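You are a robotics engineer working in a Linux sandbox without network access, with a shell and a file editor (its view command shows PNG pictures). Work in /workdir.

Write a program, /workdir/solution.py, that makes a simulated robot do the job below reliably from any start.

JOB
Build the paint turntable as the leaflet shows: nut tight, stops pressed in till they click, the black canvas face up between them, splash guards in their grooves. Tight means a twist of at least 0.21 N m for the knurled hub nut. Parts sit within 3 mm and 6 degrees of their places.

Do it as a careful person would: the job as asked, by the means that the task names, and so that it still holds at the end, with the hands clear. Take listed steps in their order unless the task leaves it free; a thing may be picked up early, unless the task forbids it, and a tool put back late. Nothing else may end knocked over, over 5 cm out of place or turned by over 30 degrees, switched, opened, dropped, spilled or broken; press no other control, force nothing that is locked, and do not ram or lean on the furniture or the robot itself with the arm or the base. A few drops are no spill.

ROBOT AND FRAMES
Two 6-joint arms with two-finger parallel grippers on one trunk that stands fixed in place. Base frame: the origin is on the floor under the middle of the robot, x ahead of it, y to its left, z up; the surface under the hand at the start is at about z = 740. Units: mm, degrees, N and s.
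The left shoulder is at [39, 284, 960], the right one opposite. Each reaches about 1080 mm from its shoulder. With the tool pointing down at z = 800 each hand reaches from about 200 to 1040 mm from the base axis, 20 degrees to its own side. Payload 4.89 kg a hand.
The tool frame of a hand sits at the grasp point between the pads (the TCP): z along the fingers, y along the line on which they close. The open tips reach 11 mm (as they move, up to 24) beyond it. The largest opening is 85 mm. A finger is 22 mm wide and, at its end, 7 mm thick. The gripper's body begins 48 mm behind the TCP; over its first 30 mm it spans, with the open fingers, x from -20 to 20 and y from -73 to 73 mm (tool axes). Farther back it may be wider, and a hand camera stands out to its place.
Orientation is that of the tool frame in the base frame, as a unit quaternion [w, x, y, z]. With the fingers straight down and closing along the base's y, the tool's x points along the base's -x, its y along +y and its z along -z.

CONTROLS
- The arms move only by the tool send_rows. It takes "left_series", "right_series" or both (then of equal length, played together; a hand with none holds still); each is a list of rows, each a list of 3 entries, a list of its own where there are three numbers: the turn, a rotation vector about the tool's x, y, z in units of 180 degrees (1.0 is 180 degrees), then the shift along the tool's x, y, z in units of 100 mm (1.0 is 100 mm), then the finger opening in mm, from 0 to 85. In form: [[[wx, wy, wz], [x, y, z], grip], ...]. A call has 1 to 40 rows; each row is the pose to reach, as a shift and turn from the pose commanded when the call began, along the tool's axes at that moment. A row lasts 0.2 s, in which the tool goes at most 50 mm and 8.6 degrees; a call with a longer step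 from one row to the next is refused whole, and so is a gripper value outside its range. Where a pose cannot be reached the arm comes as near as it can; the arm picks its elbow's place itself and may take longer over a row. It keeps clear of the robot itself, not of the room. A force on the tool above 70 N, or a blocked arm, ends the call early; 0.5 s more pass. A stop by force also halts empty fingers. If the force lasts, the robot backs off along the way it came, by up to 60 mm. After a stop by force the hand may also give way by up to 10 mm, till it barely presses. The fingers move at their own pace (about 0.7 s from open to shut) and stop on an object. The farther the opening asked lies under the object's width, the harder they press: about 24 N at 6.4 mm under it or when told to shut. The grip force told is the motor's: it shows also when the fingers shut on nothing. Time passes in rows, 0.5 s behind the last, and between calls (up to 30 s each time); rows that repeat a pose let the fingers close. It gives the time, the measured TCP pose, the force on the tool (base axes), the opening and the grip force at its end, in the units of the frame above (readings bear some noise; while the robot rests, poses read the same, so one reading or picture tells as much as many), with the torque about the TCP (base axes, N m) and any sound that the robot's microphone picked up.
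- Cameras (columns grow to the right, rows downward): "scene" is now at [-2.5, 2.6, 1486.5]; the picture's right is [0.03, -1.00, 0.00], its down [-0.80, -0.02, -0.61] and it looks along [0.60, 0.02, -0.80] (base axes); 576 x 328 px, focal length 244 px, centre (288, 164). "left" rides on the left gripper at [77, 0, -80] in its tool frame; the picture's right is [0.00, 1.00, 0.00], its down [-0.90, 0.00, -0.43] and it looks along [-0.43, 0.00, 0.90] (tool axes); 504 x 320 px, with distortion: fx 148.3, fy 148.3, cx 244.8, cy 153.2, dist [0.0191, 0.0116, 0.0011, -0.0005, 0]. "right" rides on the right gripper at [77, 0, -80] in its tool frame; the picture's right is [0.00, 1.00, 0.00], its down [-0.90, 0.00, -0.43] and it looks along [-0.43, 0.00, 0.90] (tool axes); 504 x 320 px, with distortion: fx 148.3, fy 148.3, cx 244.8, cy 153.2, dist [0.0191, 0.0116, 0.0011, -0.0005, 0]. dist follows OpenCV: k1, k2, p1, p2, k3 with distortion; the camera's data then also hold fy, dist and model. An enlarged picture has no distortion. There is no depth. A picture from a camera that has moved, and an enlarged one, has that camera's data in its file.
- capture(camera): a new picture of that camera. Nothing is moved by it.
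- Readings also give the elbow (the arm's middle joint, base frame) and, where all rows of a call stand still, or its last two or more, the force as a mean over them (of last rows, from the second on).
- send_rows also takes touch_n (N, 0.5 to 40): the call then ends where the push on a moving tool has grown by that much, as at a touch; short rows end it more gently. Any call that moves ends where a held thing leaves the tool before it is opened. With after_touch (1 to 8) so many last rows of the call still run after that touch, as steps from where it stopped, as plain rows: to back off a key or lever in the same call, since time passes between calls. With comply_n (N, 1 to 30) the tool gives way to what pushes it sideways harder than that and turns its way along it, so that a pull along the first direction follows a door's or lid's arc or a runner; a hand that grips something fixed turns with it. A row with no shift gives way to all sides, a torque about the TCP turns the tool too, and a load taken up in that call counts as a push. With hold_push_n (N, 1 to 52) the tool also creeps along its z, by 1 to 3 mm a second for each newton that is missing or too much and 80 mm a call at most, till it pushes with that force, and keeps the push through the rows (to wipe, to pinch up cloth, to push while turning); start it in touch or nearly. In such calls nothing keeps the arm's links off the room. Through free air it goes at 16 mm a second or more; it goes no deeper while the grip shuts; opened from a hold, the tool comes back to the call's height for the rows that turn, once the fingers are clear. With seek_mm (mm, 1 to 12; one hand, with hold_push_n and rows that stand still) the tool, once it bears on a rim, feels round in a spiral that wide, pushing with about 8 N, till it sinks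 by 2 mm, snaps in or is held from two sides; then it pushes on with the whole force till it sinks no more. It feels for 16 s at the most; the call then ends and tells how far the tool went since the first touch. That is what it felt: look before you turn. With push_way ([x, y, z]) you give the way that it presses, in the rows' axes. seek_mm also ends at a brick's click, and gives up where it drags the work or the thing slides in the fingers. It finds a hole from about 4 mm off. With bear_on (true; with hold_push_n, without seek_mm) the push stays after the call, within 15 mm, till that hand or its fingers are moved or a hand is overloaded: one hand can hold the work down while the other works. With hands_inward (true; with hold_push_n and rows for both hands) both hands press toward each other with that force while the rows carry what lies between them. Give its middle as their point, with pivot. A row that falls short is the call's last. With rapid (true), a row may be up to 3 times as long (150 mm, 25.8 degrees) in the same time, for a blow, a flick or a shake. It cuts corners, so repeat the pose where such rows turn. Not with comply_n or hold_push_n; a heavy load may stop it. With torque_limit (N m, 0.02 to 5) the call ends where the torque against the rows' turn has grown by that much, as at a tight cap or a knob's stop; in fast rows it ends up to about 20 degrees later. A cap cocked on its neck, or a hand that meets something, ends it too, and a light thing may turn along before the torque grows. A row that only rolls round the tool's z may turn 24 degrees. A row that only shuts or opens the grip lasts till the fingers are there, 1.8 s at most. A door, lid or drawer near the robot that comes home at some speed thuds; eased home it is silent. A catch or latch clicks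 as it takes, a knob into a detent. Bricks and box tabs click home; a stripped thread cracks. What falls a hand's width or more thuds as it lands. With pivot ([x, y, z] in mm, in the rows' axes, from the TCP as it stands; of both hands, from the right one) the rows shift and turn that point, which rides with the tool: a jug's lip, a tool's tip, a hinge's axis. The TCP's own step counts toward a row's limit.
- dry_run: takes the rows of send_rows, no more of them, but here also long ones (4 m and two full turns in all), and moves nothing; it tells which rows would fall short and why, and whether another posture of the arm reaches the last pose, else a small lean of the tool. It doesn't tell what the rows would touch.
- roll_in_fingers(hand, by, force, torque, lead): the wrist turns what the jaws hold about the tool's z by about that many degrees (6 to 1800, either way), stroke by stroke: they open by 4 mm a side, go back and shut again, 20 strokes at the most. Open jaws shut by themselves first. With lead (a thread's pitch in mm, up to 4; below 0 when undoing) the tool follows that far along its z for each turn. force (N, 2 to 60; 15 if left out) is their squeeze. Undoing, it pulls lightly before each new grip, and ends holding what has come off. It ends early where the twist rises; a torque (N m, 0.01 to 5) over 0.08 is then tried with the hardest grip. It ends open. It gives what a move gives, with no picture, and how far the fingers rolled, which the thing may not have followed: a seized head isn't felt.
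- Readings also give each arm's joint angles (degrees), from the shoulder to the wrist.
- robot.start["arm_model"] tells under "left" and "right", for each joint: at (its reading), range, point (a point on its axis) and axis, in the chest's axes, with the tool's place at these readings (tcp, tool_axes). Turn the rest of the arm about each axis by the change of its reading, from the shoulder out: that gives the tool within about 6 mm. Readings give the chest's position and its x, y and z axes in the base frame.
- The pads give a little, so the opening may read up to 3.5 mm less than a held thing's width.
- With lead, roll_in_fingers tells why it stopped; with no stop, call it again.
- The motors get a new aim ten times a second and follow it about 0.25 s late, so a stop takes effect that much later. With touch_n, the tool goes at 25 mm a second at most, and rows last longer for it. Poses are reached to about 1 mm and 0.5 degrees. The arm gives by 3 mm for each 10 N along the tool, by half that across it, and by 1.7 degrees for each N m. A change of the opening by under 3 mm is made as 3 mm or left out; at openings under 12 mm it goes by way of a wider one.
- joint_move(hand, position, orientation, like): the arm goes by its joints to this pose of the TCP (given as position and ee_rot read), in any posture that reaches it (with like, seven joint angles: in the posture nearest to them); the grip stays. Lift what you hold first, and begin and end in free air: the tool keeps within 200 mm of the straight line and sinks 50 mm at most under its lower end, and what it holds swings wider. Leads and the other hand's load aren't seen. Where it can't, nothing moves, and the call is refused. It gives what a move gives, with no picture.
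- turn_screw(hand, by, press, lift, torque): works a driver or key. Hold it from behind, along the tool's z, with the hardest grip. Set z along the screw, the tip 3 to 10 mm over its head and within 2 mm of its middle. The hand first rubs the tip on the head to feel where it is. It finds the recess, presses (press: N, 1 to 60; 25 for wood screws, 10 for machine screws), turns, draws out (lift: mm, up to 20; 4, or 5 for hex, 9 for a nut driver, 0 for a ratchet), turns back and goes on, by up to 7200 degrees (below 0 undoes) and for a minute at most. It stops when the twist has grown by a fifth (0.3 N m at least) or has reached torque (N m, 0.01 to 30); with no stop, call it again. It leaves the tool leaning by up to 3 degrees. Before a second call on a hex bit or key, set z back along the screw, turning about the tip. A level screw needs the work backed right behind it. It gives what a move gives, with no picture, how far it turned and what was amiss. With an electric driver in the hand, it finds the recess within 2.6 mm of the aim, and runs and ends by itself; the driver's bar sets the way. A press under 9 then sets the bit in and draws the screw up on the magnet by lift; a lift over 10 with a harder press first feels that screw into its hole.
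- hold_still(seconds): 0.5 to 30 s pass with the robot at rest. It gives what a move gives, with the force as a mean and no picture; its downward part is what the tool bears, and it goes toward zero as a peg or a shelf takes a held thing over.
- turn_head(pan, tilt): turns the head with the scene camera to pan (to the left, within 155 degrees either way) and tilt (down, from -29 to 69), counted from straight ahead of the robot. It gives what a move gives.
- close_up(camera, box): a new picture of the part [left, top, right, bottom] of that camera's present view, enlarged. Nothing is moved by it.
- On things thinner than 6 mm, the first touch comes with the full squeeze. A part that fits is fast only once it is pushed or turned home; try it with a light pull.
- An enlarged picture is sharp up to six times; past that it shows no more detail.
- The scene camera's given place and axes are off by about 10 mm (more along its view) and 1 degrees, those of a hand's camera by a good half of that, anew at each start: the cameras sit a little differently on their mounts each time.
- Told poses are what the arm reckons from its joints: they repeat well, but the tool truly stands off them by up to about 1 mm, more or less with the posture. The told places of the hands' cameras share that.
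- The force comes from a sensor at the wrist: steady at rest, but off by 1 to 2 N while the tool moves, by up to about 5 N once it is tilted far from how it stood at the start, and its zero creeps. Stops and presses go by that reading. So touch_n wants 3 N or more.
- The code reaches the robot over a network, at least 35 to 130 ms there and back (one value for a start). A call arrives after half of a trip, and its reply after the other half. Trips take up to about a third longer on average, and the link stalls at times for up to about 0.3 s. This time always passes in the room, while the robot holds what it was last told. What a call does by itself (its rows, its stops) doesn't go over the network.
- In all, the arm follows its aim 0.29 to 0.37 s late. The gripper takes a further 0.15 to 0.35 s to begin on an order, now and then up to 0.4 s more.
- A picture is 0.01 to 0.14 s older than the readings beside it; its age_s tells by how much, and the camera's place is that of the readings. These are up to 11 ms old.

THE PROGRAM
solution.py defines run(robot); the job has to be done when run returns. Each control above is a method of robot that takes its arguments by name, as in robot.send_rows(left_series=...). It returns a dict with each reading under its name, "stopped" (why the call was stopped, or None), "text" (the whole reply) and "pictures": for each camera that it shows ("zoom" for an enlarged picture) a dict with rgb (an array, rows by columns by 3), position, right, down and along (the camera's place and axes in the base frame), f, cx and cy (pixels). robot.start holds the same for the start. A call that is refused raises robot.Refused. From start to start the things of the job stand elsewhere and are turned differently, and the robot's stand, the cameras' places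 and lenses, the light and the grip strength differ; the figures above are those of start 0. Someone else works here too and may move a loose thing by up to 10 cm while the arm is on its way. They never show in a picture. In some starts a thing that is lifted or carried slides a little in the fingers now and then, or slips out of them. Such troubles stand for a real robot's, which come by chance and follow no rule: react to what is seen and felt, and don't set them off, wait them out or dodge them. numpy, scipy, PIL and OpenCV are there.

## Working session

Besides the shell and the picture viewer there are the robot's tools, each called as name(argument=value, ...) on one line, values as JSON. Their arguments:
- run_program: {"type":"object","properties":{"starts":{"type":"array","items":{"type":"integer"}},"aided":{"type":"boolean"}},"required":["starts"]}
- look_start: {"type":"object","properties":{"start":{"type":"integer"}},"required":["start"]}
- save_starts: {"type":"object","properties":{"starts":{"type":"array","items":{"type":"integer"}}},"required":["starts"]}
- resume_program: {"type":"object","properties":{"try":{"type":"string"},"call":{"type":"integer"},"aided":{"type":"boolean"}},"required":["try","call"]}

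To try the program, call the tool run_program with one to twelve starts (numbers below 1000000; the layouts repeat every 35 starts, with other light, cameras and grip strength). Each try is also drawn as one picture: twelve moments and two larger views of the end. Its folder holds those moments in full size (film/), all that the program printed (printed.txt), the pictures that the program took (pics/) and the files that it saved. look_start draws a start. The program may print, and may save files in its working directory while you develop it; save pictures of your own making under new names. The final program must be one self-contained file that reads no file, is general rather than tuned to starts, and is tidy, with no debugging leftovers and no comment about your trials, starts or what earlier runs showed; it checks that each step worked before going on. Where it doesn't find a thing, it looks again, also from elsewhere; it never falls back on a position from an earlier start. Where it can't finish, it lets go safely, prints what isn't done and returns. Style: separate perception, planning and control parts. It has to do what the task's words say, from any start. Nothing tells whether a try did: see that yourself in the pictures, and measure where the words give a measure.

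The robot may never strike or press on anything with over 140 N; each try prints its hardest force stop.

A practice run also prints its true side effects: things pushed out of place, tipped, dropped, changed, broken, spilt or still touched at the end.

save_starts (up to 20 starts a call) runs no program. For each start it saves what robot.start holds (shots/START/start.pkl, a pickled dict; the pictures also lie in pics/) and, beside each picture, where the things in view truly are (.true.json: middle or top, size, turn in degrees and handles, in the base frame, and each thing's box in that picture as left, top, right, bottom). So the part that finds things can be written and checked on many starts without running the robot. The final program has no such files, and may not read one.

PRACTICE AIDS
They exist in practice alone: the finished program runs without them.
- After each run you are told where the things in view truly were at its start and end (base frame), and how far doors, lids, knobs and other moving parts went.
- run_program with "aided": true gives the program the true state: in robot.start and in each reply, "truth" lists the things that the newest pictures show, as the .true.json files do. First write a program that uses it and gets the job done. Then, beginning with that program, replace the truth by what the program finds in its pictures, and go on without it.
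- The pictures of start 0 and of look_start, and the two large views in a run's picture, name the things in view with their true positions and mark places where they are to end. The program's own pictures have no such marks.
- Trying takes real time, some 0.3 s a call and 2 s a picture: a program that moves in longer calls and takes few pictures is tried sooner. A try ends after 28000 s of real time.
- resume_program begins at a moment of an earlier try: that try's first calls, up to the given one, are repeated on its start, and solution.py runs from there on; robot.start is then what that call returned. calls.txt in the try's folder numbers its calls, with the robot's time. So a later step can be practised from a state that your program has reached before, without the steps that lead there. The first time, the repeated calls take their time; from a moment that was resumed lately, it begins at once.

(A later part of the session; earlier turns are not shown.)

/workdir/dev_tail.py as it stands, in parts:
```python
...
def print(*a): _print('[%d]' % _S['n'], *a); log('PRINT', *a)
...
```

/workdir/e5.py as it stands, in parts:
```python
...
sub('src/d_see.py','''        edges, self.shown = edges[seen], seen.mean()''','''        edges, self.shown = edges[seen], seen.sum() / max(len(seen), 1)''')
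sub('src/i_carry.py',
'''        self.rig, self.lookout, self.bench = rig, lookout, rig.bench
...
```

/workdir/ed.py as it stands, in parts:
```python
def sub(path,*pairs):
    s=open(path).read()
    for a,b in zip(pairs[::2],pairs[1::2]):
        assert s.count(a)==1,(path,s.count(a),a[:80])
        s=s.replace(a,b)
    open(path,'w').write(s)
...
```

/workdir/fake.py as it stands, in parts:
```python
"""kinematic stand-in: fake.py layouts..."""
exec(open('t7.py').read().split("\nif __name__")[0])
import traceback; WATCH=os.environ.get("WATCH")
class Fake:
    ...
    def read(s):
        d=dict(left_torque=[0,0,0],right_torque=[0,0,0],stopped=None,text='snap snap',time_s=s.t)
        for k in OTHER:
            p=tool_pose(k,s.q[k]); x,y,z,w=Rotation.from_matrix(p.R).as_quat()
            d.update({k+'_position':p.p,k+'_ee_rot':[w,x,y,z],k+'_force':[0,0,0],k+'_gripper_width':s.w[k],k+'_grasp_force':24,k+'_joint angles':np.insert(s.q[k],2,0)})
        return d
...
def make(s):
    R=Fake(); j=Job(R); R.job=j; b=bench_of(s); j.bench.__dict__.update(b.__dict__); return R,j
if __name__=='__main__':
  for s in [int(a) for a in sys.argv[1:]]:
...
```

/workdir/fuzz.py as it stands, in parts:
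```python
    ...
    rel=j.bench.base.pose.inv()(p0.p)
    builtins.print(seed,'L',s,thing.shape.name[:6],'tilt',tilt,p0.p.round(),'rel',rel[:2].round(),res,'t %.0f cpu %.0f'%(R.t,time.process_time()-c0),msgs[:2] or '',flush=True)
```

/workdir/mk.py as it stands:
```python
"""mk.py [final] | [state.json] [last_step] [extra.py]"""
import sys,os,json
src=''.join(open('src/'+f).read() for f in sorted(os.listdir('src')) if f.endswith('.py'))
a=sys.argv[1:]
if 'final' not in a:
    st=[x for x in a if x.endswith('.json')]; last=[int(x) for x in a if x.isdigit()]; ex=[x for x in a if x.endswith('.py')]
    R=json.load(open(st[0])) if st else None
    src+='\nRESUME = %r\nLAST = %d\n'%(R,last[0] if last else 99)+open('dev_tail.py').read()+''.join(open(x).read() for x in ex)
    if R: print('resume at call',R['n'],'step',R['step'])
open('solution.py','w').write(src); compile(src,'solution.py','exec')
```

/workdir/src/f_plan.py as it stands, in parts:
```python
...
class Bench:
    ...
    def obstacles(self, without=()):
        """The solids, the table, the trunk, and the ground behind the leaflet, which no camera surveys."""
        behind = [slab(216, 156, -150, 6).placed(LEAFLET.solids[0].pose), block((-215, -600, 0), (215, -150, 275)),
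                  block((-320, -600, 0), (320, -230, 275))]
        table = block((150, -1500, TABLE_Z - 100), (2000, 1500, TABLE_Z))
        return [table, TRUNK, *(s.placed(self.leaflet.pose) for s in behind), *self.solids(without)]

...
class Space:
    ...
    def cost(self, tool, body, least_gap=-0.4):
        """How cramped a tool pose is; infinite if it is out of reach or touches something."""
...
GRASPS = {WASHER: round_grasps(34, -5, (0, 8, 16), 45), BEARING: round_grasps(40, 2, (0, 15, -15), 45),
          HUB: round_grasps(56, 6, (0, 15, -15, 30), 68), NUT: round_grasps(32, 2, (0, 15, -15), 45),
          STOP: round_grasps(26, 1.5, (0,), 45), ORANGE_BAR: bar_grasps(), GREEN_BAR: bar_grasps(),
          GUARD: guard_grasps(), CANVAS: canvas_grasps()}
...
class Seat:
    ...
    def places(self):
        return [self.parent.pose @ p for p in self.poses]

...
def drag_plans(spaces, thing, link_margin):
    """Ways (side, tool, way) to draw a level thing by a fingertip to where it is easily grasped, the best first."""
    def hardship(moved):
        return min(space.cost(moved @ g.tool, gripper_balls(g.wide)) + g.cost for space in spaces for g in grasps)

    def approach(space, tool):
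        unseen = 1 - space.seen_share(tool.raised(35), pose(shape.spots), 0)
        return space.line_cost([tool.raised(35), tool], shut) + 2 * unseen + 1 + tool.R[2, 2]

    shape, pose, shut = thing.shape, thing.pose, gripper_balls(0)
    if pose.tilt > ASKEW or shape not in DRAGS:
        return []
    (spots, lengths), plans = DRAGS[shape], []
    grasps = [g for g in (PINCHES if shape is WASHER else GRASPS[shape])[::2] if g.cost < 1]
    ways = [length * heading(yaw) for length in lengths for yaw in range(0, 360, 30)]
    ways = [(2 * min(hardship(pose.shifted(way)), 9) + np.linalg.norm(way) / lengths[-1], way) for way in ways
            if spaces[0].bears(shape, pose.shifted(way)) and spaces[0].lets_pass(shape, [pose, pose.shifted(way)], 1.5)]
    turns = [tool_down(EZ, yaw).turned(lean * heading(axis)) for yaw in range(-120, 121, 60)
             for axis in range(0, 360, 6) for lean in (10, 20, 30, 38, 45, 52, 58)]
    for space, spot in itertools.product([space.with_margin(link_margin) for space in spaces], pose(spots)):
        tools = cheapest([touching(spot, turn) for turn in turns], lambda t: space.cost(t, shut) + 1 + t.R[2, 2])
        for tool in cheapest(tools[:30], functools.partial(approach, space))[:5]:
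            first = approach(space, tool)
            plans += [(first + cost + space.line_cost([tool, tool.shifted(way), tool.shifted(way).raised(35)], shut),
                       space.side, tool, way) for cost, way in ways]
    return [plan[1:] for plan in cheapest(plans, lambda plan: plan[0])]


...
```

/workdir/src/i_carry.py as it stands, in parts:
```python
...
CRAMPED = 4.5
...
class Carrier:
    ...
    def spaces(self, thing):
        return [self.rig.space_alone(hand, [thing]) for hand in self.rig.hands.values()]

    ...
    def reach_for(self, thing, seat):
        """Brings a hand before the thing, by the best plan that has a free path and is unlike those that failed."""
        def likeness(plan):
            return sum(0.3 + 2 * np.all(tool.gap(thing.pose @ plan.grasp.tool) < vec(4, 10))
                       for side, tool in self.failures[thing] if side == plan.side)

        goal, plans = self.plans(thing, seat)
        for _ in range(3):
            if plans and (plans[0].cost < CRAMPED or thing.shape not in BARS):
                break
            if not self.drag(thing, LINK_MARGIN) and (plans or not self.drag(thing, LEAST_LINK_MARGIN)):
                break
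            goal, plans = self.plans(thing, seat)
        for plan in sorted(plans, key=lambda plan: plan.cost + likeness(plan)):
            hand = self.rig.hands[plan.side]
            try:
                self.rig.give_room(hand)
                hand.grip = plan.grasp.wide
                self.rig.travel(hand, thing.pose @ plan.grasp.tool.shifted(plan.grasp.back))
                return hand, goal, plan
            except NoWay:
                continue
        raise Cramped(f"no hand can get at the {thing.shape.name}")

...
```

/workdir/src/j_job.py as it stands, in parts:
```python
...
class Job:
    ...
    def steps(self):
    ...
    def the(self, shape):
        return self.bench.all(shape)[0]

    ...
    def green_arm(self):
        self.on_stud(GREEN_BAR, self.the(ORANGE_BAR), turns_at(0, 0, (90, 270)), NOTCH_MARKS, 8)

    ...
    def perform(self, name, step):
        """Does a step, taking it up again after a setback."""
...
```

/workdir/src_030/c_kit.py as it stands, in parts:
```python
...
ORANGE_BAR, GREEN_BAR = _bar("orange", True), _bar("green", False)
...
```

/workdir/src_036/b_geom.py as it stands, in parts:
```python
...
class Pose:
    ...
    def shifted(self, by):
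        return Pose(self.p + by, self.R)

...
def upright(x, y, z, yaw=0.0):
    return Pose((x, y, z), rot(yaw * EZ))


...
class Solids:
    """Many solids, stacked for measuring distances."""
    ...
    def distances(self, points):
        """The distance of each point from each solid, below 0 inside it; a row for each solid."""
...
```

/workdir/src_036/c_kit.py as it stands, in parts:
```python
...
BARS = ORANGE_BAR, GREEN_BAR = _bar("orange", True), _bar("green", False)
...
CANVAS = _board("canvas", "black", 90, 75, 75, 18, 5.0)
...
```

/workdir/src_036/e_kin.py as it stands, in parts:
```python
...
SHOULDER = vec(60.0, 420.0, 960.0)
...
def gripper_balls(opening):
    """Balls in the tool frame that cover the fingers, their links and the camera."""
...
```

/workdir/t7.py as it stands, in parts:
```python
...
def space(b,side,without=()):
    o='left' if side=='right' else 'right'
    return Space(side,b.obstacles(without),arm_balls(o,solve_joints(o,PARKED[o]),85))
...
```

```bash
cd /workdir; sed -i 's/shut) + 2 \* unseen + 1/shut) + 3 * unseen + 1/' src/f_plan.py; cat > fuzz5.py <<'E'
"""fuzz5.py seed0 seed1: the green bar lies anywhere past the leaflet"""
src=open('fake.py').read().rsplit('\nif __name__',1)[0]; exec(src)
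import builtins
LAY=[0,1,5,8,9,12,15,17,20,21,22,24,25,26,27]
def setup(seed):
    rng=np.random.default_rng(seed); s=LAY[rng.integers(len(LAY))]; R,j=make(s); b=j.bench
    def put(thing,seat): thing.pose=seat.places()[0]; thing.parent=seat.parent
    real=j.carrier.mount; j.carrier.mount=put
    for name,f in j.steps()[1:5]: f()
    j.carrier.mount=real
    thing=j.the(GREEN_BAR); c=j.the(CANVAS).pose.p
    for _ in range(500):
        pose=upright(rng.uniform(930,1080),c[1]+rng.uniform(-305,-200),740,rng.normal(0,25) if rng.random()<.75 else rng.uniform(0,180))
        if Solids(b.obstacles([thing])[1:]).distances(pose(thing.shape.edges[:,:3])).min()<12: continue
        thing.pose=pose; return R,j,thing,s
if __name__=='__main__':
  for seed in range(int(sys.argv[1]),int(sys.argv[2])):
    x=setup(seed)
    if not x: continue
    R,j,thing,s=x; p0=thing.pose; c0=time.process_time(); drags=[]; d0=j.carrier.drag
    def drag(t,m): r=d0(t,m); drags.append((m,r)); return r
    j.carrier.drag=drag
    try: j.perform('g',j.green_arm); res='ok'
    except (Missing,Setback) as e: res='FAIL '+repr(e)[:20]
    except Exception: res='CRASH '+traceback.format_exc()[-600:]
    print(seed,'L',s,p0.p[:2].round(),round(p0.yaw),'leaf',j.bench.leaflet.pose.p[:2].round(),res,drags,'t %.0f cpu %.0f'%(R.t,time.process_time()-c0),flush=True)
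E
(timeout 400 python3 fuzz5.py 0 100 > f0.txt 2>&1 &) ; timeout 400 python3 fuzz5.py 100 200 > f1.txt 2>&1; cat f0.txt f1.txt
```

```text
0 L 25 [1067. -171.] -18 leaf [ 631. -207.] ok [(12.0, True)] t 55 cpu 10
1 L 17 [ 993. -148.] 9 leaf [ 698. -198.] ok [] t 27 cpu 1
2 L 25 [ 975. -150.] 45 leaf [ 631. -207.] ok [(12.0, True)] t 49 cpu 14
3 L 25 [ 966. -151.] -11 leaf [ 631. -207.] ok [] t 27 cpu 1
4 L 22 [1007. -132.] -41 leaf [ 682. -217.] ok [] t 28 cpu 1
5 L 22 [1051. -181.] 28 leaf [ 682. -217.] ok [(12.0, True)] t 46 cpu 10
6 L 15 [1025.  -64.] 16 leaf [ 685. -100.] ok [] t 32 cpu 1
7 L 27 [1065.  -54.] -11 leaf [613. -99.] ok [] t 28 cpu 1
8 L 22 [1078. -202.] 157 leaf [ 682. -217.] ok [(12.0, True)] t 57 cpu 9
9 L 15 [973. -72.] 129 leaf [ 685. -100.] ok [] t 27 cpu 2
10 L 24 [ 961. -148.] -6 leaf [ 672. -192.] ok [] t 28 cpu 2
11 L 5 [1005. -272.] -7 leaf [ 655. -300.] ok [] t 27 cpu 1
12 L 21 [1072. -215.] 40 leaf [ 653. -212.] FAIL Cramped('no hand can [(12.0, False), (3.0, False)] t 0 cpu 12
13 L 26 [1058. -200.] 33 leaf [ 655. -244.] ok [(12.0, True)] t 47 cpu 12
14 L 5 [ 984. -261.] 115 leaf [ 655. -300.] ok [] t 30 cpu 2
15 L 26 [1052. -249.] 10 leaf [ 655. -244.] ok [(12.0, True)] t 45 cpu 12
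16 L 20 [ 995. -125.] 45 leaf [686. -90.] FAIL Cramped('no hand can [(12.0, False), (3.0, False)] t 0 cpu 17
17 L 24 [ 954. -176.] -47 leaf [ 672. -192.] ok [] t 26 cpu 2
18 L 26 [1015. -217.] 40 leaf [ 655. -244.] ok [(12.0, True)] t 46 cpu 15
19 L 20 [1069. -106.] 17 leaf [686. -90.] ok [(12.0, False), (3.0, True)] t 46 cpu 13
20 L 26 [ 999. -272.] 10 leaf [ 655. -244.] ok [(12.0, True)] t 42 cpu 11
21 L 9 [1021. -260.] -1 leaf [ 702. -300.] ok [] t 27 cpu 2
22 L 24 [1078. -146.] 9 leaf [ 672. -192.] ok [(12.0, True)] t 47 cpu 9
23 L 0 [1058. -264.] 21 leaf [ 707. -256.] ok [(12.0, True)] t 46 cpu 11
24 L 12 [991. -75.] -8 leaf [ 648. -100.] ok [] t 28 cpu 2
25 L 17 [ 959. -131.] 22 leaf [ 698. -198.] ok [] t 27 cpu 2
26 L 25 [ 965. -228.] 33 leaf [ 631. -207.] ok [(12.0, True), (12.0, True)] t 55 cpu 30
27 L 0 [1066. -253.] 0 leaf [ 707. -256.] ok [(12.0, True)] t 43 cpu 11
28 L 21 [1063. -155.] 7 leaf [ 653. -212.] ok [(12.0, True)] t 46 cpu 14
29 L 27 [1006.  -80.] 2 leaf [613. -99.] ok [] t 29 cpu 2
30 L 1 [1060. -301.] 3 leaf [ 710. -306.] ok [(12.0, True)] t 43 cpu 12
31 L 20 [1008.  -68.] -7 leaf [686. -90.] ok [] t 28 cpu 2
32 L 26 [1016. -245.] -16 leaf [ 655. -244.] ok [(12.0, True)] t 55 cpu 15
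33 L 26 [1015. -190.] -39 leaf [ 655. -244.] ok [] t 27 cpu 2
34 L 0 [1061. -260.] 16 leaf [ 707. -256.] ok [(12.0, True)] t 46 cpu 10
35 L 1 [ 999. -237.] 17 leaf [ 710. -306.] ok [] t 26 cpu 2
36 L 12 [990. -41.] 28 leaf [ 648. -100.] ok [] t 30 cpu 2
37 L 5 [1029. -328.] 24 leaf [ 655. -300.] ok [(12.0, True)] t 47 cpu 13
38 L 8 [ 967. -159.] 7 leaf [ 704. -195.] ok [] t 27 cpu 2
39 L 27 [1030.  -55.] -32 leaf [613. -99.] ok [] t 27 cpu 2
40 L 20 [1034.  -36.] -26 leaf [686. -90.] ok [] t 27 cpu 2
41 L 21 [ 982. -181.] -34 leaf [ 653. -212.] ok [] t 27 cpu 2
42 L 1 [ 996. -245.] -49 leaf [ 710. -306.] ok [] t 26 cpu 2
43 L 17 [ 964. -156.] -20 leaf [ 698. -198.] ok [] t 27 cpu 2
44 L 22 [1059. -218.] 9 leaf [ 682. -217.] ok [(12.0, True)] t 46 cpu 10
45 L 26 [1009. -205.] 92 leaf [ 655. -244.] ok [(12.0, True)] t 48 cpu 13
46 L 17 [ 943. -169.] 92 leaf [ 698. -198.] ok [] t 33 cpu 2
47 L 1 [ 978. -314.] 92 leaf [ 710. -306.] ok [] t 33 cpu 2
48 L 1 [1059. -273.] 10 leaf [ 710. -306.] ok [(12.0, True)] t 43 cpu 13
49 L 0 [1038. -187.] -6 leaf [ 707. -256.] ok [] t 28 cpu 2
50 L 24 [1055. -177.] 43 leaf [ 672. -192.] FAIL Cramped('no hand can [(12.0, False), (3.0, False)] t 0 cpu 15
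51 L 12 [963. -50.] -9 leaf [ 648. -100.] ok [] t 28 cpu 2
52 L 27 [1016.  -80.] 8 leaf [613. -99.] ok [] t 29 cpu 2
53 L 24 [1038. -200.] 19 leaf [ 672. -192.] ok [(12.0, True)] t 46 cpu 11
54 L 9 [1070. -285.] -7 leaf [ 702. -300.] ok [(12.0, True)] t 43 cpu 13
55 L 27 [1043.  -61.] 12 leaf [613. -99.] ok [] t 30 cpu 2
56 L 12 [933. -32.] 9 leaf [ 648. -100.] ok [] t 28 cpu 2
57 L 0 [1000. -197.] 4 leaf [ 707. -256.] ok [] t 27 cpu 2
100 L 24 [ 958. -132.] 1 leaf [ 672. -192.] ok [] t 27 cpu 2
101 L 9 [ 984. -253.] -8 leaf [ 702. -300.] ok [] t 27 cpu 2
102 L 15 [1018.  -48.] -15 leaf [ 685. -100.] ok [] t 27 cpu 1
103 L 20 [996. -84.] -14 leaf [686. -90.] ok [] t 27 cpu 1
104 L 22 [1034. -212.] 0 leaf [ 682. -217.] ok [(12.0, True)] t 57 cpu 9
105 L 9 [ 970. -301.] -30 leaf [ 702. -300.] ok [] t 28 cpu 1
106 L 20 [938. -68.] -41 leaf [686. -90.] ok [] t 26 cpu 1
107 L 1 [1002. -282.] -38 leaf [ 710. -306.] ok [] t 26 cpu 1
108 L 0 [1023. -229.] -15 leaf [ 707. -256.] ok [] t 28 cpu 1
109 L 20 [1056.  -56.] 19 leaf [686. -90.] ok [(12.0, True)] t 47 cpu 7
110 L 20 [1007.  -60.] -33 leaf [686. -90.] ok [] t 27 cpu 1
111 L 17 [1021. -157.] -34 leaf [ 698. -198.] ok [] t 28 cpu 1
112 L 5 [1057. -251.] -24 leaf [ 655. -300.] ok [] t 26 cpu 1
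113 L 9 [1080. -283.] -15 leaf [ 702. -300.] ok [] t 27 cpu 1
114 L 5 [1027. -289.] -6 leaf [ 655. -300.] ok [(12.0, True)] t 44 cpu 10
115 L 21 [1021. -178.] 0 leaf [ 653. -212.] ok [(12.0, True)] t 56 cpu 16
116 L 8 [1062. -134.] 91 leaf [ 704. -195.] FAIL Cramped('no hand can [(12.0, False), (3.0, False)] t 0 cpu 9
117 L 1 [ 954. -272.] -6 leaf [ 710. -306.] ok [] t 28 cpu 2
118 L 12 [1071. -106.] 9 leaf [ 648. -100.] ok [(12.0, True)] t 48 cpu 10
119 L 15 [1040.  -49.] 4 leaf [ 685. -100.] ok [] t 29 cpu 2
120 L 9 [1014. -278.] -19 leaf [ 702. -300.] ok [] t 26 cpu 1
121 L 9 [1049. -288.] 59 leaf [ 702. -300.] ok [(12.0, True), (12.0, True)] t 58 cpu 23
122 L 25 [ 956. -195.] -25 leaf [ 631. -207.] ok [] t 28 cpu 2
123 L 0 [1052. -188.] -8 leaf [ 707. -256.] ok [] t 29 cpu 2
124 L 26 [1048. -183.] 20 leaf [ 655. -244.] ok [(12.0, True)] t 44 cpu 13
125 L 15 [1004.  -94.] -21 leaf [ 685. -100.] ok [] t 27 cpu 1
126 L 9 [1071. -328.] 22 leaf [ 702. -300.] ok [(12.0, True)] t 46 cpu 9
127 L 17 [1018. -134.] 48 leaf [ 698. -198.] ok [(12.0, True)] t 44 cpu 11
128 L 22 [1001. -189.] 38 leaf [ 682. -217.] ok [(12.0, True), (12.0, True)] t 56 cpu 26
129 L 20 [965. -41.] 140 leaf [686. -90.] ok [] t 26 cpu 1
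130 L 22 [ 930. -191.] 126 leaf [ 682. -217.] ok [] t 26 cpu 2
131 L 15 [1020.  -79.] 50 leaf [ 685. -100.] ok [(12.0, True), (12.0, True), (12.0, True)] t 73 cpu 35
132 L 25 [1051. -157.] 150 leaf [ 631. -207.] ok [] t 27 cpu 2
133 L 17 [ 966. -149.] 103 leaf [ 698. -198.] ok [] t 27 cpu 2
134 L 24 [1006. -178.] 54 leaf [ 672. -192.] FAIL Cramped('no hand can [(12.0, False), (3.0, True), (12.0, True), (12.0, True)] t 61 cpu 46
135 L 17 [1022. -208.] 35 leaf [ 698. -198.] FAIL Cramped('no hand can [(12.0, False), (3.0, False)] t 0 cpu 16
136 L 27 [ 941. -123.] 21 leaf [613. -99.] ok [(12.0, True)] t 46 cpu 17
137 L 17 [1004. -148.] 142 leaf [ 698. -198.] ok [] t 28 cpu 2
138 L 21 [1048. -176.] 155 leaf [ 653. -212.] ok [] t 27 cpu 1
139 L 15 [1017. -120.] 11 leaf [ 685. -100.] ok [(12.0, True)] t 49 cpu 13
140 L 21 [1023. -161.] -42 leaf [ 653. -212.] ok [] t 29 cpu 2
141 L 12 [1020.  -95.] -13 leaf [ 648. -100.] ok [] t 28 cpu 2
142 L 0 [ 946. -217.] 139 leaf [ 707. -256.] ok [] t 29 cpu 2
143 L 26 [ 949. -248.] 57 leaf [ 655. -244.] FAIL Cramped('no hand can [(12.0, True), (12.0, True), (12.0, True)] t 45 cpu 56
144 L 9 [ 947. -266.] 131 leaf [ 702. -300.] ok [] t 29 cpu 2
145 L 17 [ 970. -144.] -2 leaf [ 698. -198.] ok [] t 27 cpu 2
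146 L 26 [ 987. -240.] 17 leaf [ 655. -244.] ok [(12.0, True)] t 44 cpu 15
147 L 0 [1047. -219.] -9 leaf [ 707. -256.] ok [] t 29 cpu 2
148 L 1 [1012. -257.] 4 leaf [ 710. -306.] ok [] t 27 cpu 2
```

```bash
cd /workdir; cat > t61.py <<'E'
exec(open('fuzz5.py').read().rsplit('\nif __name__',1)[0])
for seed in map(int,sys.argv[1:]):
    R,j,thing,s=setup(seed); d0=j.carrier.drag; p0=j.carrier.plans
    def drag(t,m):
        a=t.pose; r=d0(t,m); print(seed,'  drag',m,r,a.p[:2],'->',t.pose.p[:2],flush=True); return r
    def plans(t,seat):
        r=p0(t,seat); print(seed,'  plans',[(p.side[0],round(float(p.cost),1)) for p in r[1][:3]],[round(float(min(sp.cost(t.pose@g.tool,gripper_balls(g.wide))+g.cost for g in GRASPS[t.shape])),1) for sp in j.carrier.spaces(t)]); return r
    j.carrier.drag=drag; j.carrier.plans=plans
    try: j.green_arm(); print('ok')
    except Exception as e: print(repr(e))
E
(python3 t61.py 143 26 > f0.txt 2>&1 &); python3 t61.py 131 134; sleep 6; cat f0.txt
```

```text
131   plans [] [inf, inf]
131   drag 12.0 True [1020.17  -79.1 ] -> [985.17 -18.48]
131   plans [] [inf, inf]
131   drag 12.0 True [985.17 -18.48] -> [1020.17   42.14]
131   plans [] [inf, inf]
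131   drag 12.0 True [1020.17   42.14] -> [959.55   7.14]
131   plans [('l', 3.2), ('l', 3.2), ('l', 3.2)] [2.7, inf]
ok
134   plans [] [inf, inf]
134   drag 12.0 False [1005.64 -177.86] -> [1005.64 -177.86]
134   drag 3.0 True [1005.64 -177.86] -> [ 970.64 -117.24]
134   plans [] [inf, inf]
134   drag 12.0 True [ 970.64 -117.24] -> [1005.64  -56.62]
134   plans [] [inf, inf]
134   drag 12.0 True [1005.64  -56.62] -> [ 970.64 -117.24]
134   plans [] [inf, inf]
Cramped('no hand can get at the green cross arm')
143   plans [] [inf, inf]
143   drag 12.0 True [ 948.82 -248.27] -> [ 948.82 -178.27]
143   plans [('r', 4.8), ('r', 5.4), ('r', 5.4)] [inf, 3.6]
143   drag 12.0 True [ 948.82 -178.27] -> [ 983.82 -117.65]
143   plans [] [inf, 2.4]
143   drag 12.0 True [ 983.82 -117.65] -> [1053.82 -117.65]
143   plans [] [inf, inf]
Cramped('no hand can get at the green cross arm')
26   plans [] [inf, inf]
26   drag 12.0 True [ 965.16 -227.9 ] -> [ 965.16 -157.9 ]
```

```bash
cd /workdir; cat > e7.py <<'E'
from ed import *
sub('src/f_plan.py',
'''    def hardship(moved):
        return min(space.cost(moved @ g.tool, gripper_balls(g.wide)) + g.cost for space in spaces for g in grasps)
''','''    def hardship(moved):
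        """Where it cannot be grasped at all, nearer to the arm on the open side of the bench is better."""
        costs = (space.cost(moved @ g.tool, gripper_balls(g.wide)) + g.cost for space in spaces for g in grasps)
        return min(9 + (np.linalg.norm(moved.p - SHOULDER) - np.linalg.norm(pose.p - SHOULDER)) / 50, *costs)
''',
'2 * min(hardship(pose.shifted(way)), 9) +','2 * hardship(pose.shifted(way)) +')
sub('src/i_carry.py',
'''        for _ in range(3):
            if plans and (plans[0].cost < CRAMPED or thing.shape not in BARS):
''','''        for drags in range(5):
            if plans and (drags or plans[0].cost < CRAMPED or thing.shape not in BARS):
''')
E
python3 e7.py; (python3 t61.py 143 26 121 > f0.txt 2>&1 &); python3 t61.py 131 134 128; sleep 6; cat f0.txt
```

```text
131   plans [] [inf, inf]
131   drag 12.0 True [1020.17  -79.1 ] -> [965.17  16.16]
131   plans [('l', 3.1), ('l', 3.2), ('l', 3.2)] [2.7, inf]
ok
134   plans [] [inf, inf]
134   drag 12.0 False [1005.64 -177.86] -> [1005.64 -177.86]
134   drag 3.0 True [1005.64 -177.86] -> [ 970.64 -117.24]
134   plans [] [inf, inf]
134   drag 12.0 True [ 970.64 -117.24] -> [1005.64  -56.62]
134   plans [] [inf, inf]
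134   drag 12.0 True [1005.64  -56.62] -> [ 970.64 -117.24]
134   plans [] [inf, inf]
134   drag 12.0 True [ 970.64 -117.24] -> [1005.64  -56.62]
134   plans [] [inf, inf]
134   drag 12.0 True [1005.64  -56.62] -> [ 970.64 -117.24]
134   plans [] [inf, inf]
Cramped('no hand can get at the green cross arm')
128   plans [] [inf, inf]
128   drag 12.0 True [1000.82 -189.48] -> [1000.82 -119.48]
128   plans [('r', 4.6), ('r', 4.6), ('r', 5.2)] [inf, 3.6]
ok
143   plans [] [inf, inf]
143   drag 12.0 True [ 948.82 -248.27] -> [ 948.82 -178.27]
143   plans [('r', 4.8), ('r', 5.4), ('r', 5.4)] [inf, 3.6]
ok
26   plans [] [inf, inf]
26   drag 12.0 True [ 965.16 -227.9 ] -> [ 965.16 -117.9 ]
26   plans [('r', 3.4), ('r', 3.6), ('r', 4.0)] [inf, 2.5]
ok
121   plans [] [inf, inf]
121   drag 12.0 True [1048.96 -288.33] -> [ 988.34 -253.33]
121   plans [] [inf, inf]
121   drag 12.0 True [ 988.34 -253.33] -> [1023.34 -192.7 ]
121   plans [('r', 4.1), ('r', 4.7), ('r', 4.8)] [inf, 2.9]
ok
```

```bash
cd /workdir; (python3 fake.py 24 17 > f0.txt 2>&1 &) ; python3 fake.py 27 20 > f1.txt 2>&1; sleep 12; cat f0.txt f1.txt; python3 mk.py final; awk 'length>120' solution.py; python3 -c "import ast;ast.parse(open('solution.py').read())"; cp -r src src_040; cp solution.py sol_040.py; wc -l solution.py
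```

```text
24 23+3 21+2 20+2 21+2 52+18 29+3 21+3 27+1 88+6 33+8 77+12 24+1 171+9 | total 616+71
27 22+2 23+3 21+2 20+2 43+17 21+2 21+2 29+1 89+7 35+7 80+9 25+1 165+10 | total 602+65
20 22+3 19+2 33+2 48+12 23+1 21+1 21+1 29+1 84+5 33+6 80+10 25+1 167+7 | total 611+52
2518 solution.py
```

run_program(starts=[28,29,30,59])

```text
start 28: the program ran to its end; ended at 1086 s after 417 calls; force stops 0; side effects: none; picture: runs/040_start28/film.png
truly, at the start (base frame, mm): turntable base middle [705.0, 90.0, 783.0], turned 180.0 degrees; wide washer middle [891.0, 221.0, 759.0], turned 180.0 degrees; wide washer middle [891.0, 149.0, 759.0], turned 180.0 degrees; thrust bearing middle [435.0, 139.0, 745.0], turned 94.0 degrees; turntable hub middle [410.0, -158.0, 768.0], turned -143.0 degrees; orange cross arm middle [988.0, 27.0, 747.0], turned 170.0 degrees; green cross arm middle [1026.0, -50.0, 747.0], turned 180.0 degrees; black primed canvas middle [1025.0, 170.0, 789.0], turned 180.0 degrees; splash guard middle [410.0, 47.0, 793.0], turned 180.0 degrees; splash guard middle [410.0, 12.0, 793.0], turned 180.0 degrees; splash guard middle [410.0, -23.0, 793.0], turned 180.0 degrees; splash guard middle [410.0, -58.0, 793.0], turned 180.0 degrees; knurled hub nut middle [288.0, 93.0, 747.0], turned -167.0 degrees; canvas stop middle [496.0, 235.0, 761.0], turned 180.0 degrees; canvas stop middle [442.0, 235.0, 761.0], turned 180.0 degrees; canvas stop middle [388.0, 235.0, 761.0], turned 180.0 degrees
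truly, at the end (base frame, mm): turntable base middle [705.0, 90.0, 783.0], turned 180.0 degrees; wide washer middle [705.0, 90.0, 758.0], turned 164.0 degrees; thrust bearing middle [705.0, 89.0, 764.0], turned 121.0 degrees; orange cross arm middle [705.0, 89.0, 801.0], turned 179.0 degrees; green cross arm middle [705.0, 90.0, 801.0], turned 90.0 degrees; black primed canvas middle [706.0, 89.0, 827.0], turned 179.0 degrees; splash guard middle [704.0, -32.0, 804.0], turned 180.0 degrees; splash guard middle [582.0, 90.0, 804.0], turned 90.0 degrees; splash guard middle [705.0, 212.0, 804.0], turned 180.0 degrees; splash guard middle [827.0, 90.0, 804.0], turned 90.0 degrees; canvas stop middle [787.0, 88.0, 815.0], turned 179.0 degrees; canvas stop middle [624.0, 91.0, 815.0], turned 179.0 degrees; canvas stop middle [704.0, 9.0, 815.0], turned 89.0 degrees; canvas stop middle [706.0, 171.0, 815.0], turned 89.0 degrees; scrap tray middle [490.0, -610.0, 755.0], turned 0.0 degrees

start 29: the program ran to its end; ended at 1152 s after 460 calls; force stops 0; side effects: none; picture: runs/040_start29/film.png
truly, at the start (base frame, mm): turntable base middle [655.0, -10.0, 783.0], turned 180.0 degrees; wide washer middle [841.0, 121.0, 759.0], turned 180.0 degrees; wide washer middle [841.0, 49.0, 759.0], turned 180.0 degrees; thrust bearing middle [579.0, 199.0, 745.0], turned -96.0 degrees; turntable hub middle [446.0, 14.0, 768.0], turned 6.0 degrees; orange cross arm middle [934.0, -81.0, 747.0], turned 0.0 degrees; green cross arm middle [1013.0, -211.0, 747.0], turned -175.0 degrees; black primed canvas middle [975.0, 70.0, 789.0], turned 180.0 degrees; splash guard middle [360.0, -53.0, 793.0], turned 180.0 degrees; splash guard middle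 [360.0, -88.0, 793.0], turned 180.0 degrees; splash guard middle [360.0, -123.0, 793.0], turned 180.0 degrees; splash guard middle [360.0, -158.0, 793.0], turned 180.0 degrees; knurled hub nut middle [365.0, 13.0, 747.0], turned 171.0 degrees; canvas stop middle [446.0, 135.0, 761.0], turned 180.0 degrees; canvas stop middle [392.0, 135.0, 761.0], turned 180.0 degrees; canvas stop middle [338.0, 135.0, 761.0], turned 180.0 degrees
truly, at the end (base frame, mm): turntable base middle [655.0, -10.0, 783.0], turned 180.0 degrees; wide washer middle [655.0, -11.0, 809.0], turned -165.0 degrees; wide washer middle [655.0, -10.0, 758.0], turned 166.0 degrees; thrust bearing middle [655.0, -10.0, 764.0], turned -134.0 degrees; turntable hub middle [655.0, -11.0, 798.0], turned 88.0 degrees; orange cross arm middle [655.0, -11.0, 801.0], turned -2.0 degrees; green cross arm middle [655.0, -11.0, 801.0], turned -91.0 degrees; black primed canvas middle [655.0, -11.0, 827.0], turned 179.0 degrees; splash guard middle [655.0, -133.0, 804.0], turned -180.0 degrees; splash guard middle [533.0, -11.0, 804.0], turned -90.0 degrees; splash guard middle [654.0, 113.0, 804.0], turned 180.0 degrees; splash guard middle [778.0, -11.0, 804.0], turned -90.0 degrees; knurled hub nut middle [655.0, -11.0, 817.0], turned -159.0 degrees; canvas stop middle [736.0, -13.0, 815.0], turned 178.0 degrees; canvas stop middle [574.0, -8.0, 815.0], turned 178.0 degrees; canvas stop middle [656.0, 71.0, 815.0], turned 89.0 degrees
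stop: what the left hand held slipped out

start 30: the program ran to its end; ended at 1118 s after 435 calls; force stops 0; side effects: none; picture: runs/040_start30/film.png
truly, at the start (base frame, mm): turntable base middle [633.0, -24.0, 783.0], turned 177.0 degrees; wide washer middle [841.0, 71.0, 759.0], turned 180.0 degrees; wide washer middle [841.0, -1.0, 759.0], turned 180.0 degrees; thrust bearing middle [278.0, -295.0, 745.0], turned -31.0 degrees; turntable hub middle [406.0, -11.0, 768.0], turned -136.0 degrees; orange cross arm middle [858.0, -89.0, 747.0], turned 73.0 degrees; green cross arm middle [976.0, -238.0, 747.0], turned 116.0 degrees; black primed canvas middle [975.0, 20.0, 789.0], turned 180.0 degrees; splash guard middle [360.0, -103.0, 793.0], turned 180.0 degrees; splash guard middle [360.0, -138.0, 793.0], turned 180.0 degrees; splash guard middle [360.0, -173.0, 793.0], turned 180.0 degrees; splash guard middle [360.0, -208.0, 793.0], turned 180.0 degrees; knurled hub nut middle [264.0, -63.0, 747.0], turned 169.0 degrees; canvas stop middle [446.0, 85.0, 761.0], turned 180.0 degrees; canvas stop middle [392.0, 85.0, 761.0], turned 180.0 degrees; canvas stop middle [338.0, 85.0, 761.0], turned 180.0 degrees
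truly, at the end (base frame, mm): turntable base middle [633.0, -24.0, 783.0], turned 177.0 degrees; wide washer middle [633.0, -24.0, 809.0], turned 163.0 degrees; wide washer middle [633.0, -24.0, 758.0], turned 163.0 degrees; turntable hub middle [633.0, -25.0, 798.0], turned -94.0 degrees; orange cross arm middle [632.0, -25.0, 801.0], turned -3.0 degrees; green cross arm middle [633.0, -24.0, 801.0], turned 88.0 degrees; black primed canvas middle [633.0, -23.0, 827.0], turned 176.0 degrees; splash guard middle [627.0, -147.0, 804.0], turned 177.0 degrees; splash guard middle [511.0, -18.0, 804.0], turned -93.0 degrees; splash guard middle [639.0, 99.0, 804.0], turned 177.0 degrees; splash guard middle [755.0, -30.0, 804.0], turned -93.0 degrees; canvas stop middle [713.0, -29.0, 815.0], turned 165.0 degrees; canvas stop middle [551.0, -20.0, 815.0], turned 177.0 degrees; canvas stop middle [630.0, -105.0, 815.0], turned 75.0 degrees; canvas stop middle [636.0, 57.0, 815.0], turned 87.0 degrees

start 59: the program ran to its end; ended at 1158 s after 455 calls; force stops 0; side effects: none; picture: runs/040_start59/film.png
truly, at the start (base frame, mm): turntable base middle [655.0, -10.0, 783.0], turned -180.0 degrees; wide washer middle [841.0, 121.0, 759.0], turned 180.0 degrees; wide washer middle [841.0, 49.0, 759.0], turned 180.0 degrees; thrust bearing middle [384.0, 40.0, 745.0], turned 106.0 degrees; turntable hub middle [464.0, 35.0, 768.0], turned 174.0 degrees; orange cross arm middle [1015.0, -73.0, 747.0], turned 0.0 degrees; green cross arm middle [1054.0, -225.0, 747.0], turned 6.0 degrees; black primed canvas middle [975.0, 70.0, 789.0], turned -180.0 degrees; splash guard middle [360.0, -53.0, 793.0], turned -180.0 degrees; splash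 guard middle [360.0, -87.0, 793.0], turned -180.0 degrees; splash guard middle [360.0, -123.0, 793.0], turned -180.0 degrees; splash guard middle [360.0, -157.0, 793.0], turned -180.0 degrees; knurled hub nut middle [285.0, 36.0, 747.0], turned 100.0 degrees; canvas stop middle [446.0, 135.0, 761.0], turned -180.0 degrees; canvas stop middle [392.0, 135.0, 761.0], turned -180.0 degrees; canvas stop middle [338.0, 135.0, 761.0], turned -180.0 degrees
truly, at the end (base frame, mm): turntable base middle [655.0, -10.0, 783.0], turned -180.0 degrees; wide washer middle [655.0, -11.0, 809.0], turned -165.0 degrees; wide washer middle [655.0, -10.0, 758.0], turned 166.0 degrees; turntable hub middle [655.0, -10.0, 798.0], turned 86.0 degrees; orange cross arm middle [655.0, -10.0, 801.0], turned -2.0 degrees; green cross arm middle [655.0, -10.0, 801.0], turned -92.0 degrees; black primed canvas middle [654.0, -10.0, 827.0], turned 179.0 degrees; splash guard middle [655.0, -133.0, 804.0], turned 180.0 degrees; splash guard middle [533.0, -10.0, 804.0], turned -90.0 degrees; splash guard middle [655.0, 113.0, 804.0], turned -180.0 degrees; splash guard middle [777.0, -11.0, 804.0], turned -90.0 degrees; canvas stop middle [736.0, -14.0, 815.0], turned 178.0 degrees; canvas stop middle [574.0, -7.0, 815.0], turned 178.0 degrees; canvas stop middle [652.0, -91.0, 815.0], turned 89.0 degrees; canvas stop middle [658.0, 71.0, 815.0], turned 89.0 degrees
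```

View /workdir/runs/040_start59/film.png

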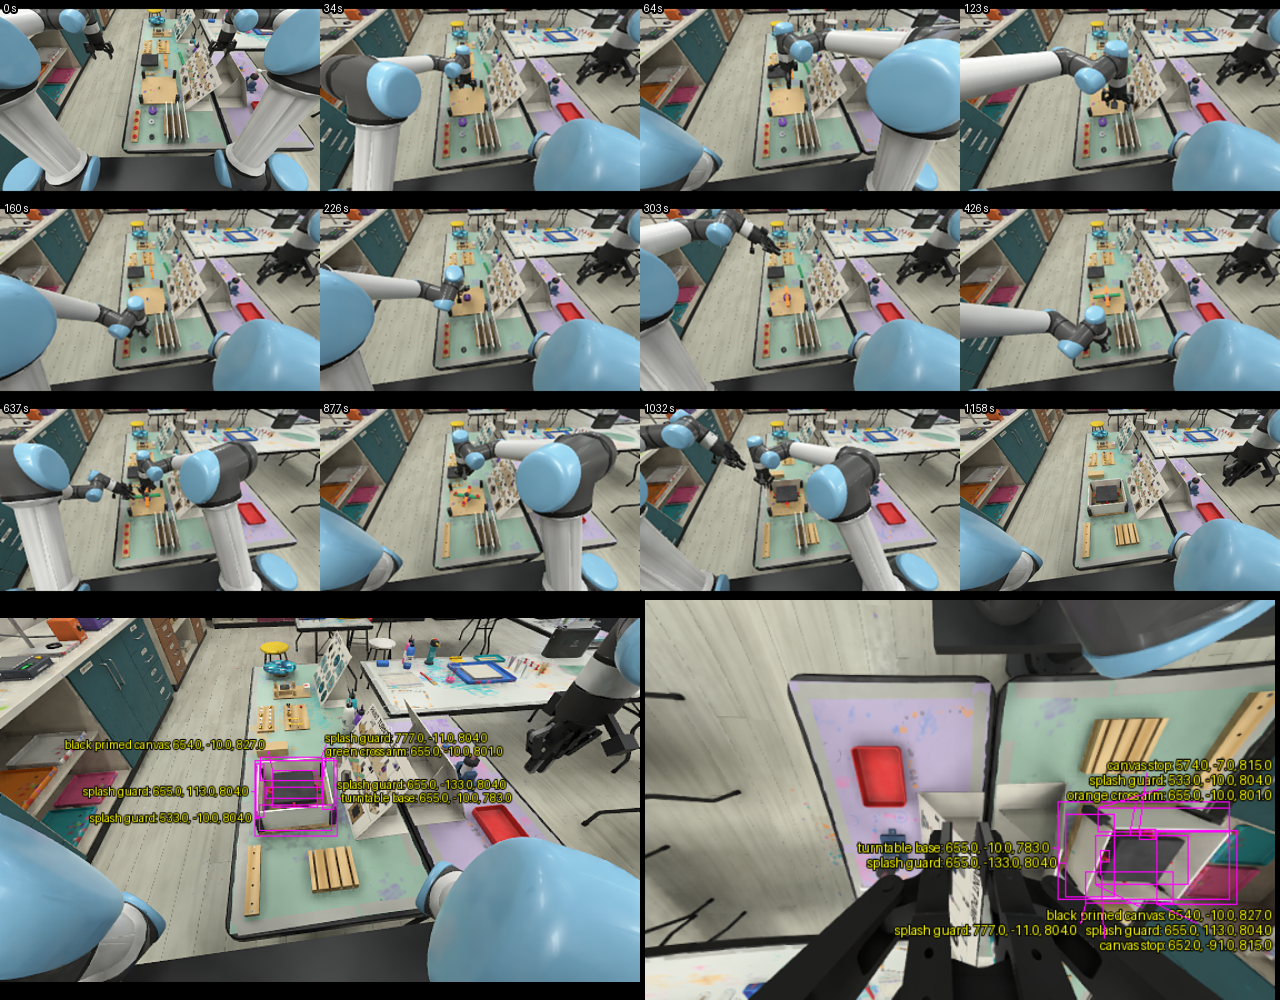

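View /workdir/runs/040_start28/film.png

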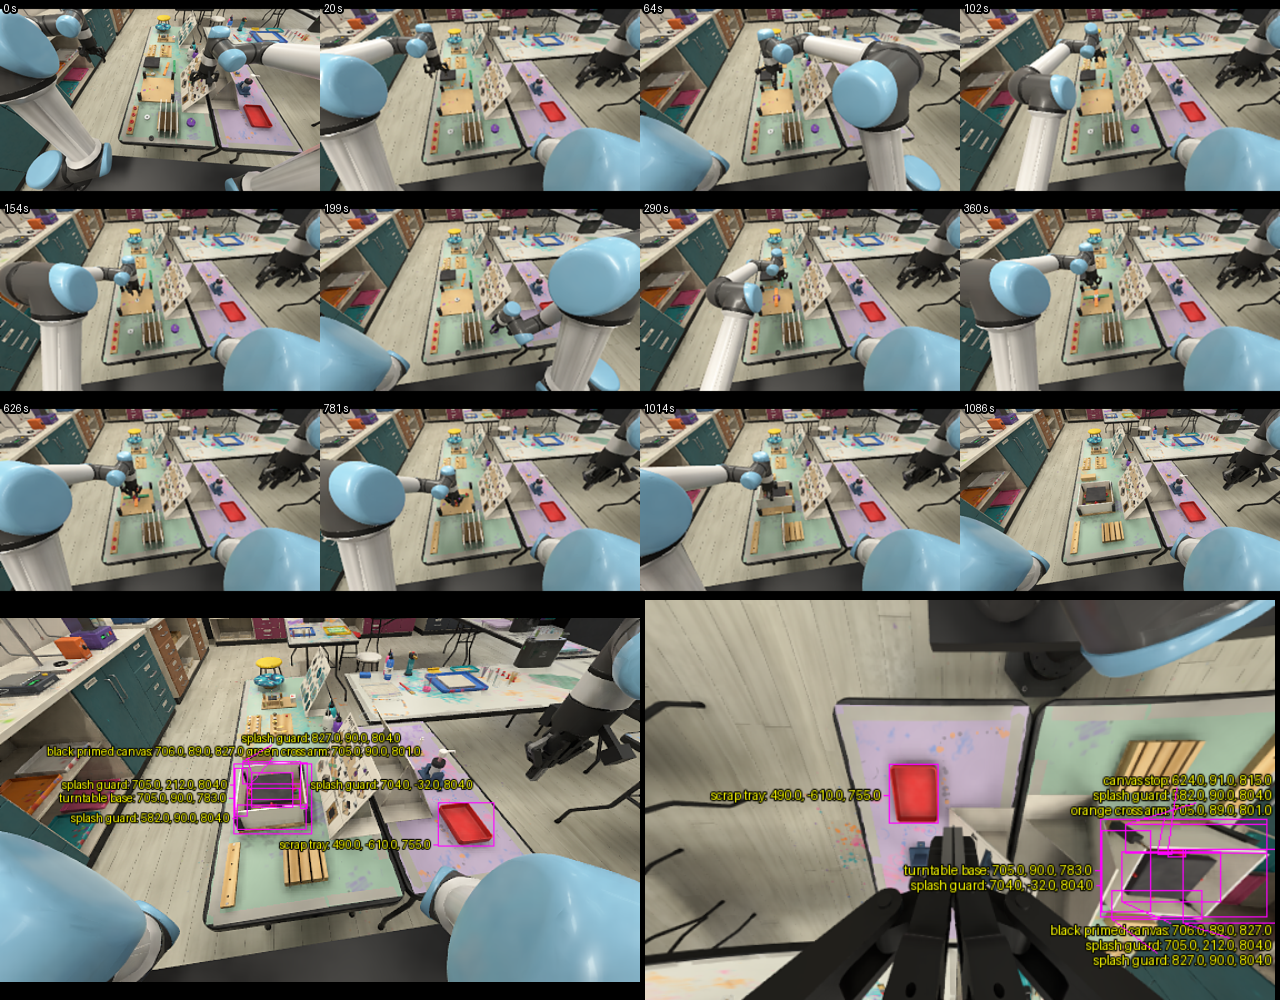

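```bash
cd /workdir; for s in 28 29 30 59; do echo "== $s"; cat runs/040_start$s/printed.txt; grep -c roll_in runs/040_start$s/calls.txt; ls runs/040_start$s/film; done
```

```text
== 28
3
00_0s.png
01_20s.png
02_64s.png
03_102s.png
04_154s.png
05_199s.png
06_290s.png
07_360s.png
08_626s.png
09_781s.png
10_1014s.png
11_1086s.png
== 29
stop: what the left hand held slipped out
3
00_0s.png
01_22s.png
02_66s.png
03_108s.png
04_161s.png
05_210s.png
06_301s.png
07_375s.png
08_639s.png
09_794s.png
10_1039s.png
11_1152s.png
== 30
3
00_0s.png
01_21s.png
02_66s.png
03_106s.png
04_162s.png
05_206s.png
06_294s.png
07_367s.png
08_631s.png
09_783s.png
10_1021s.png
11_1118s.png
== 59
3
00_0s.png
01_34s.png
02_64s.png
03_123s.png
04_160s.png
05_226s.png
06_303s.png
07_426s.png
08_637s.png
09_877s.png
10_1032s.png
11_1158s.png
```

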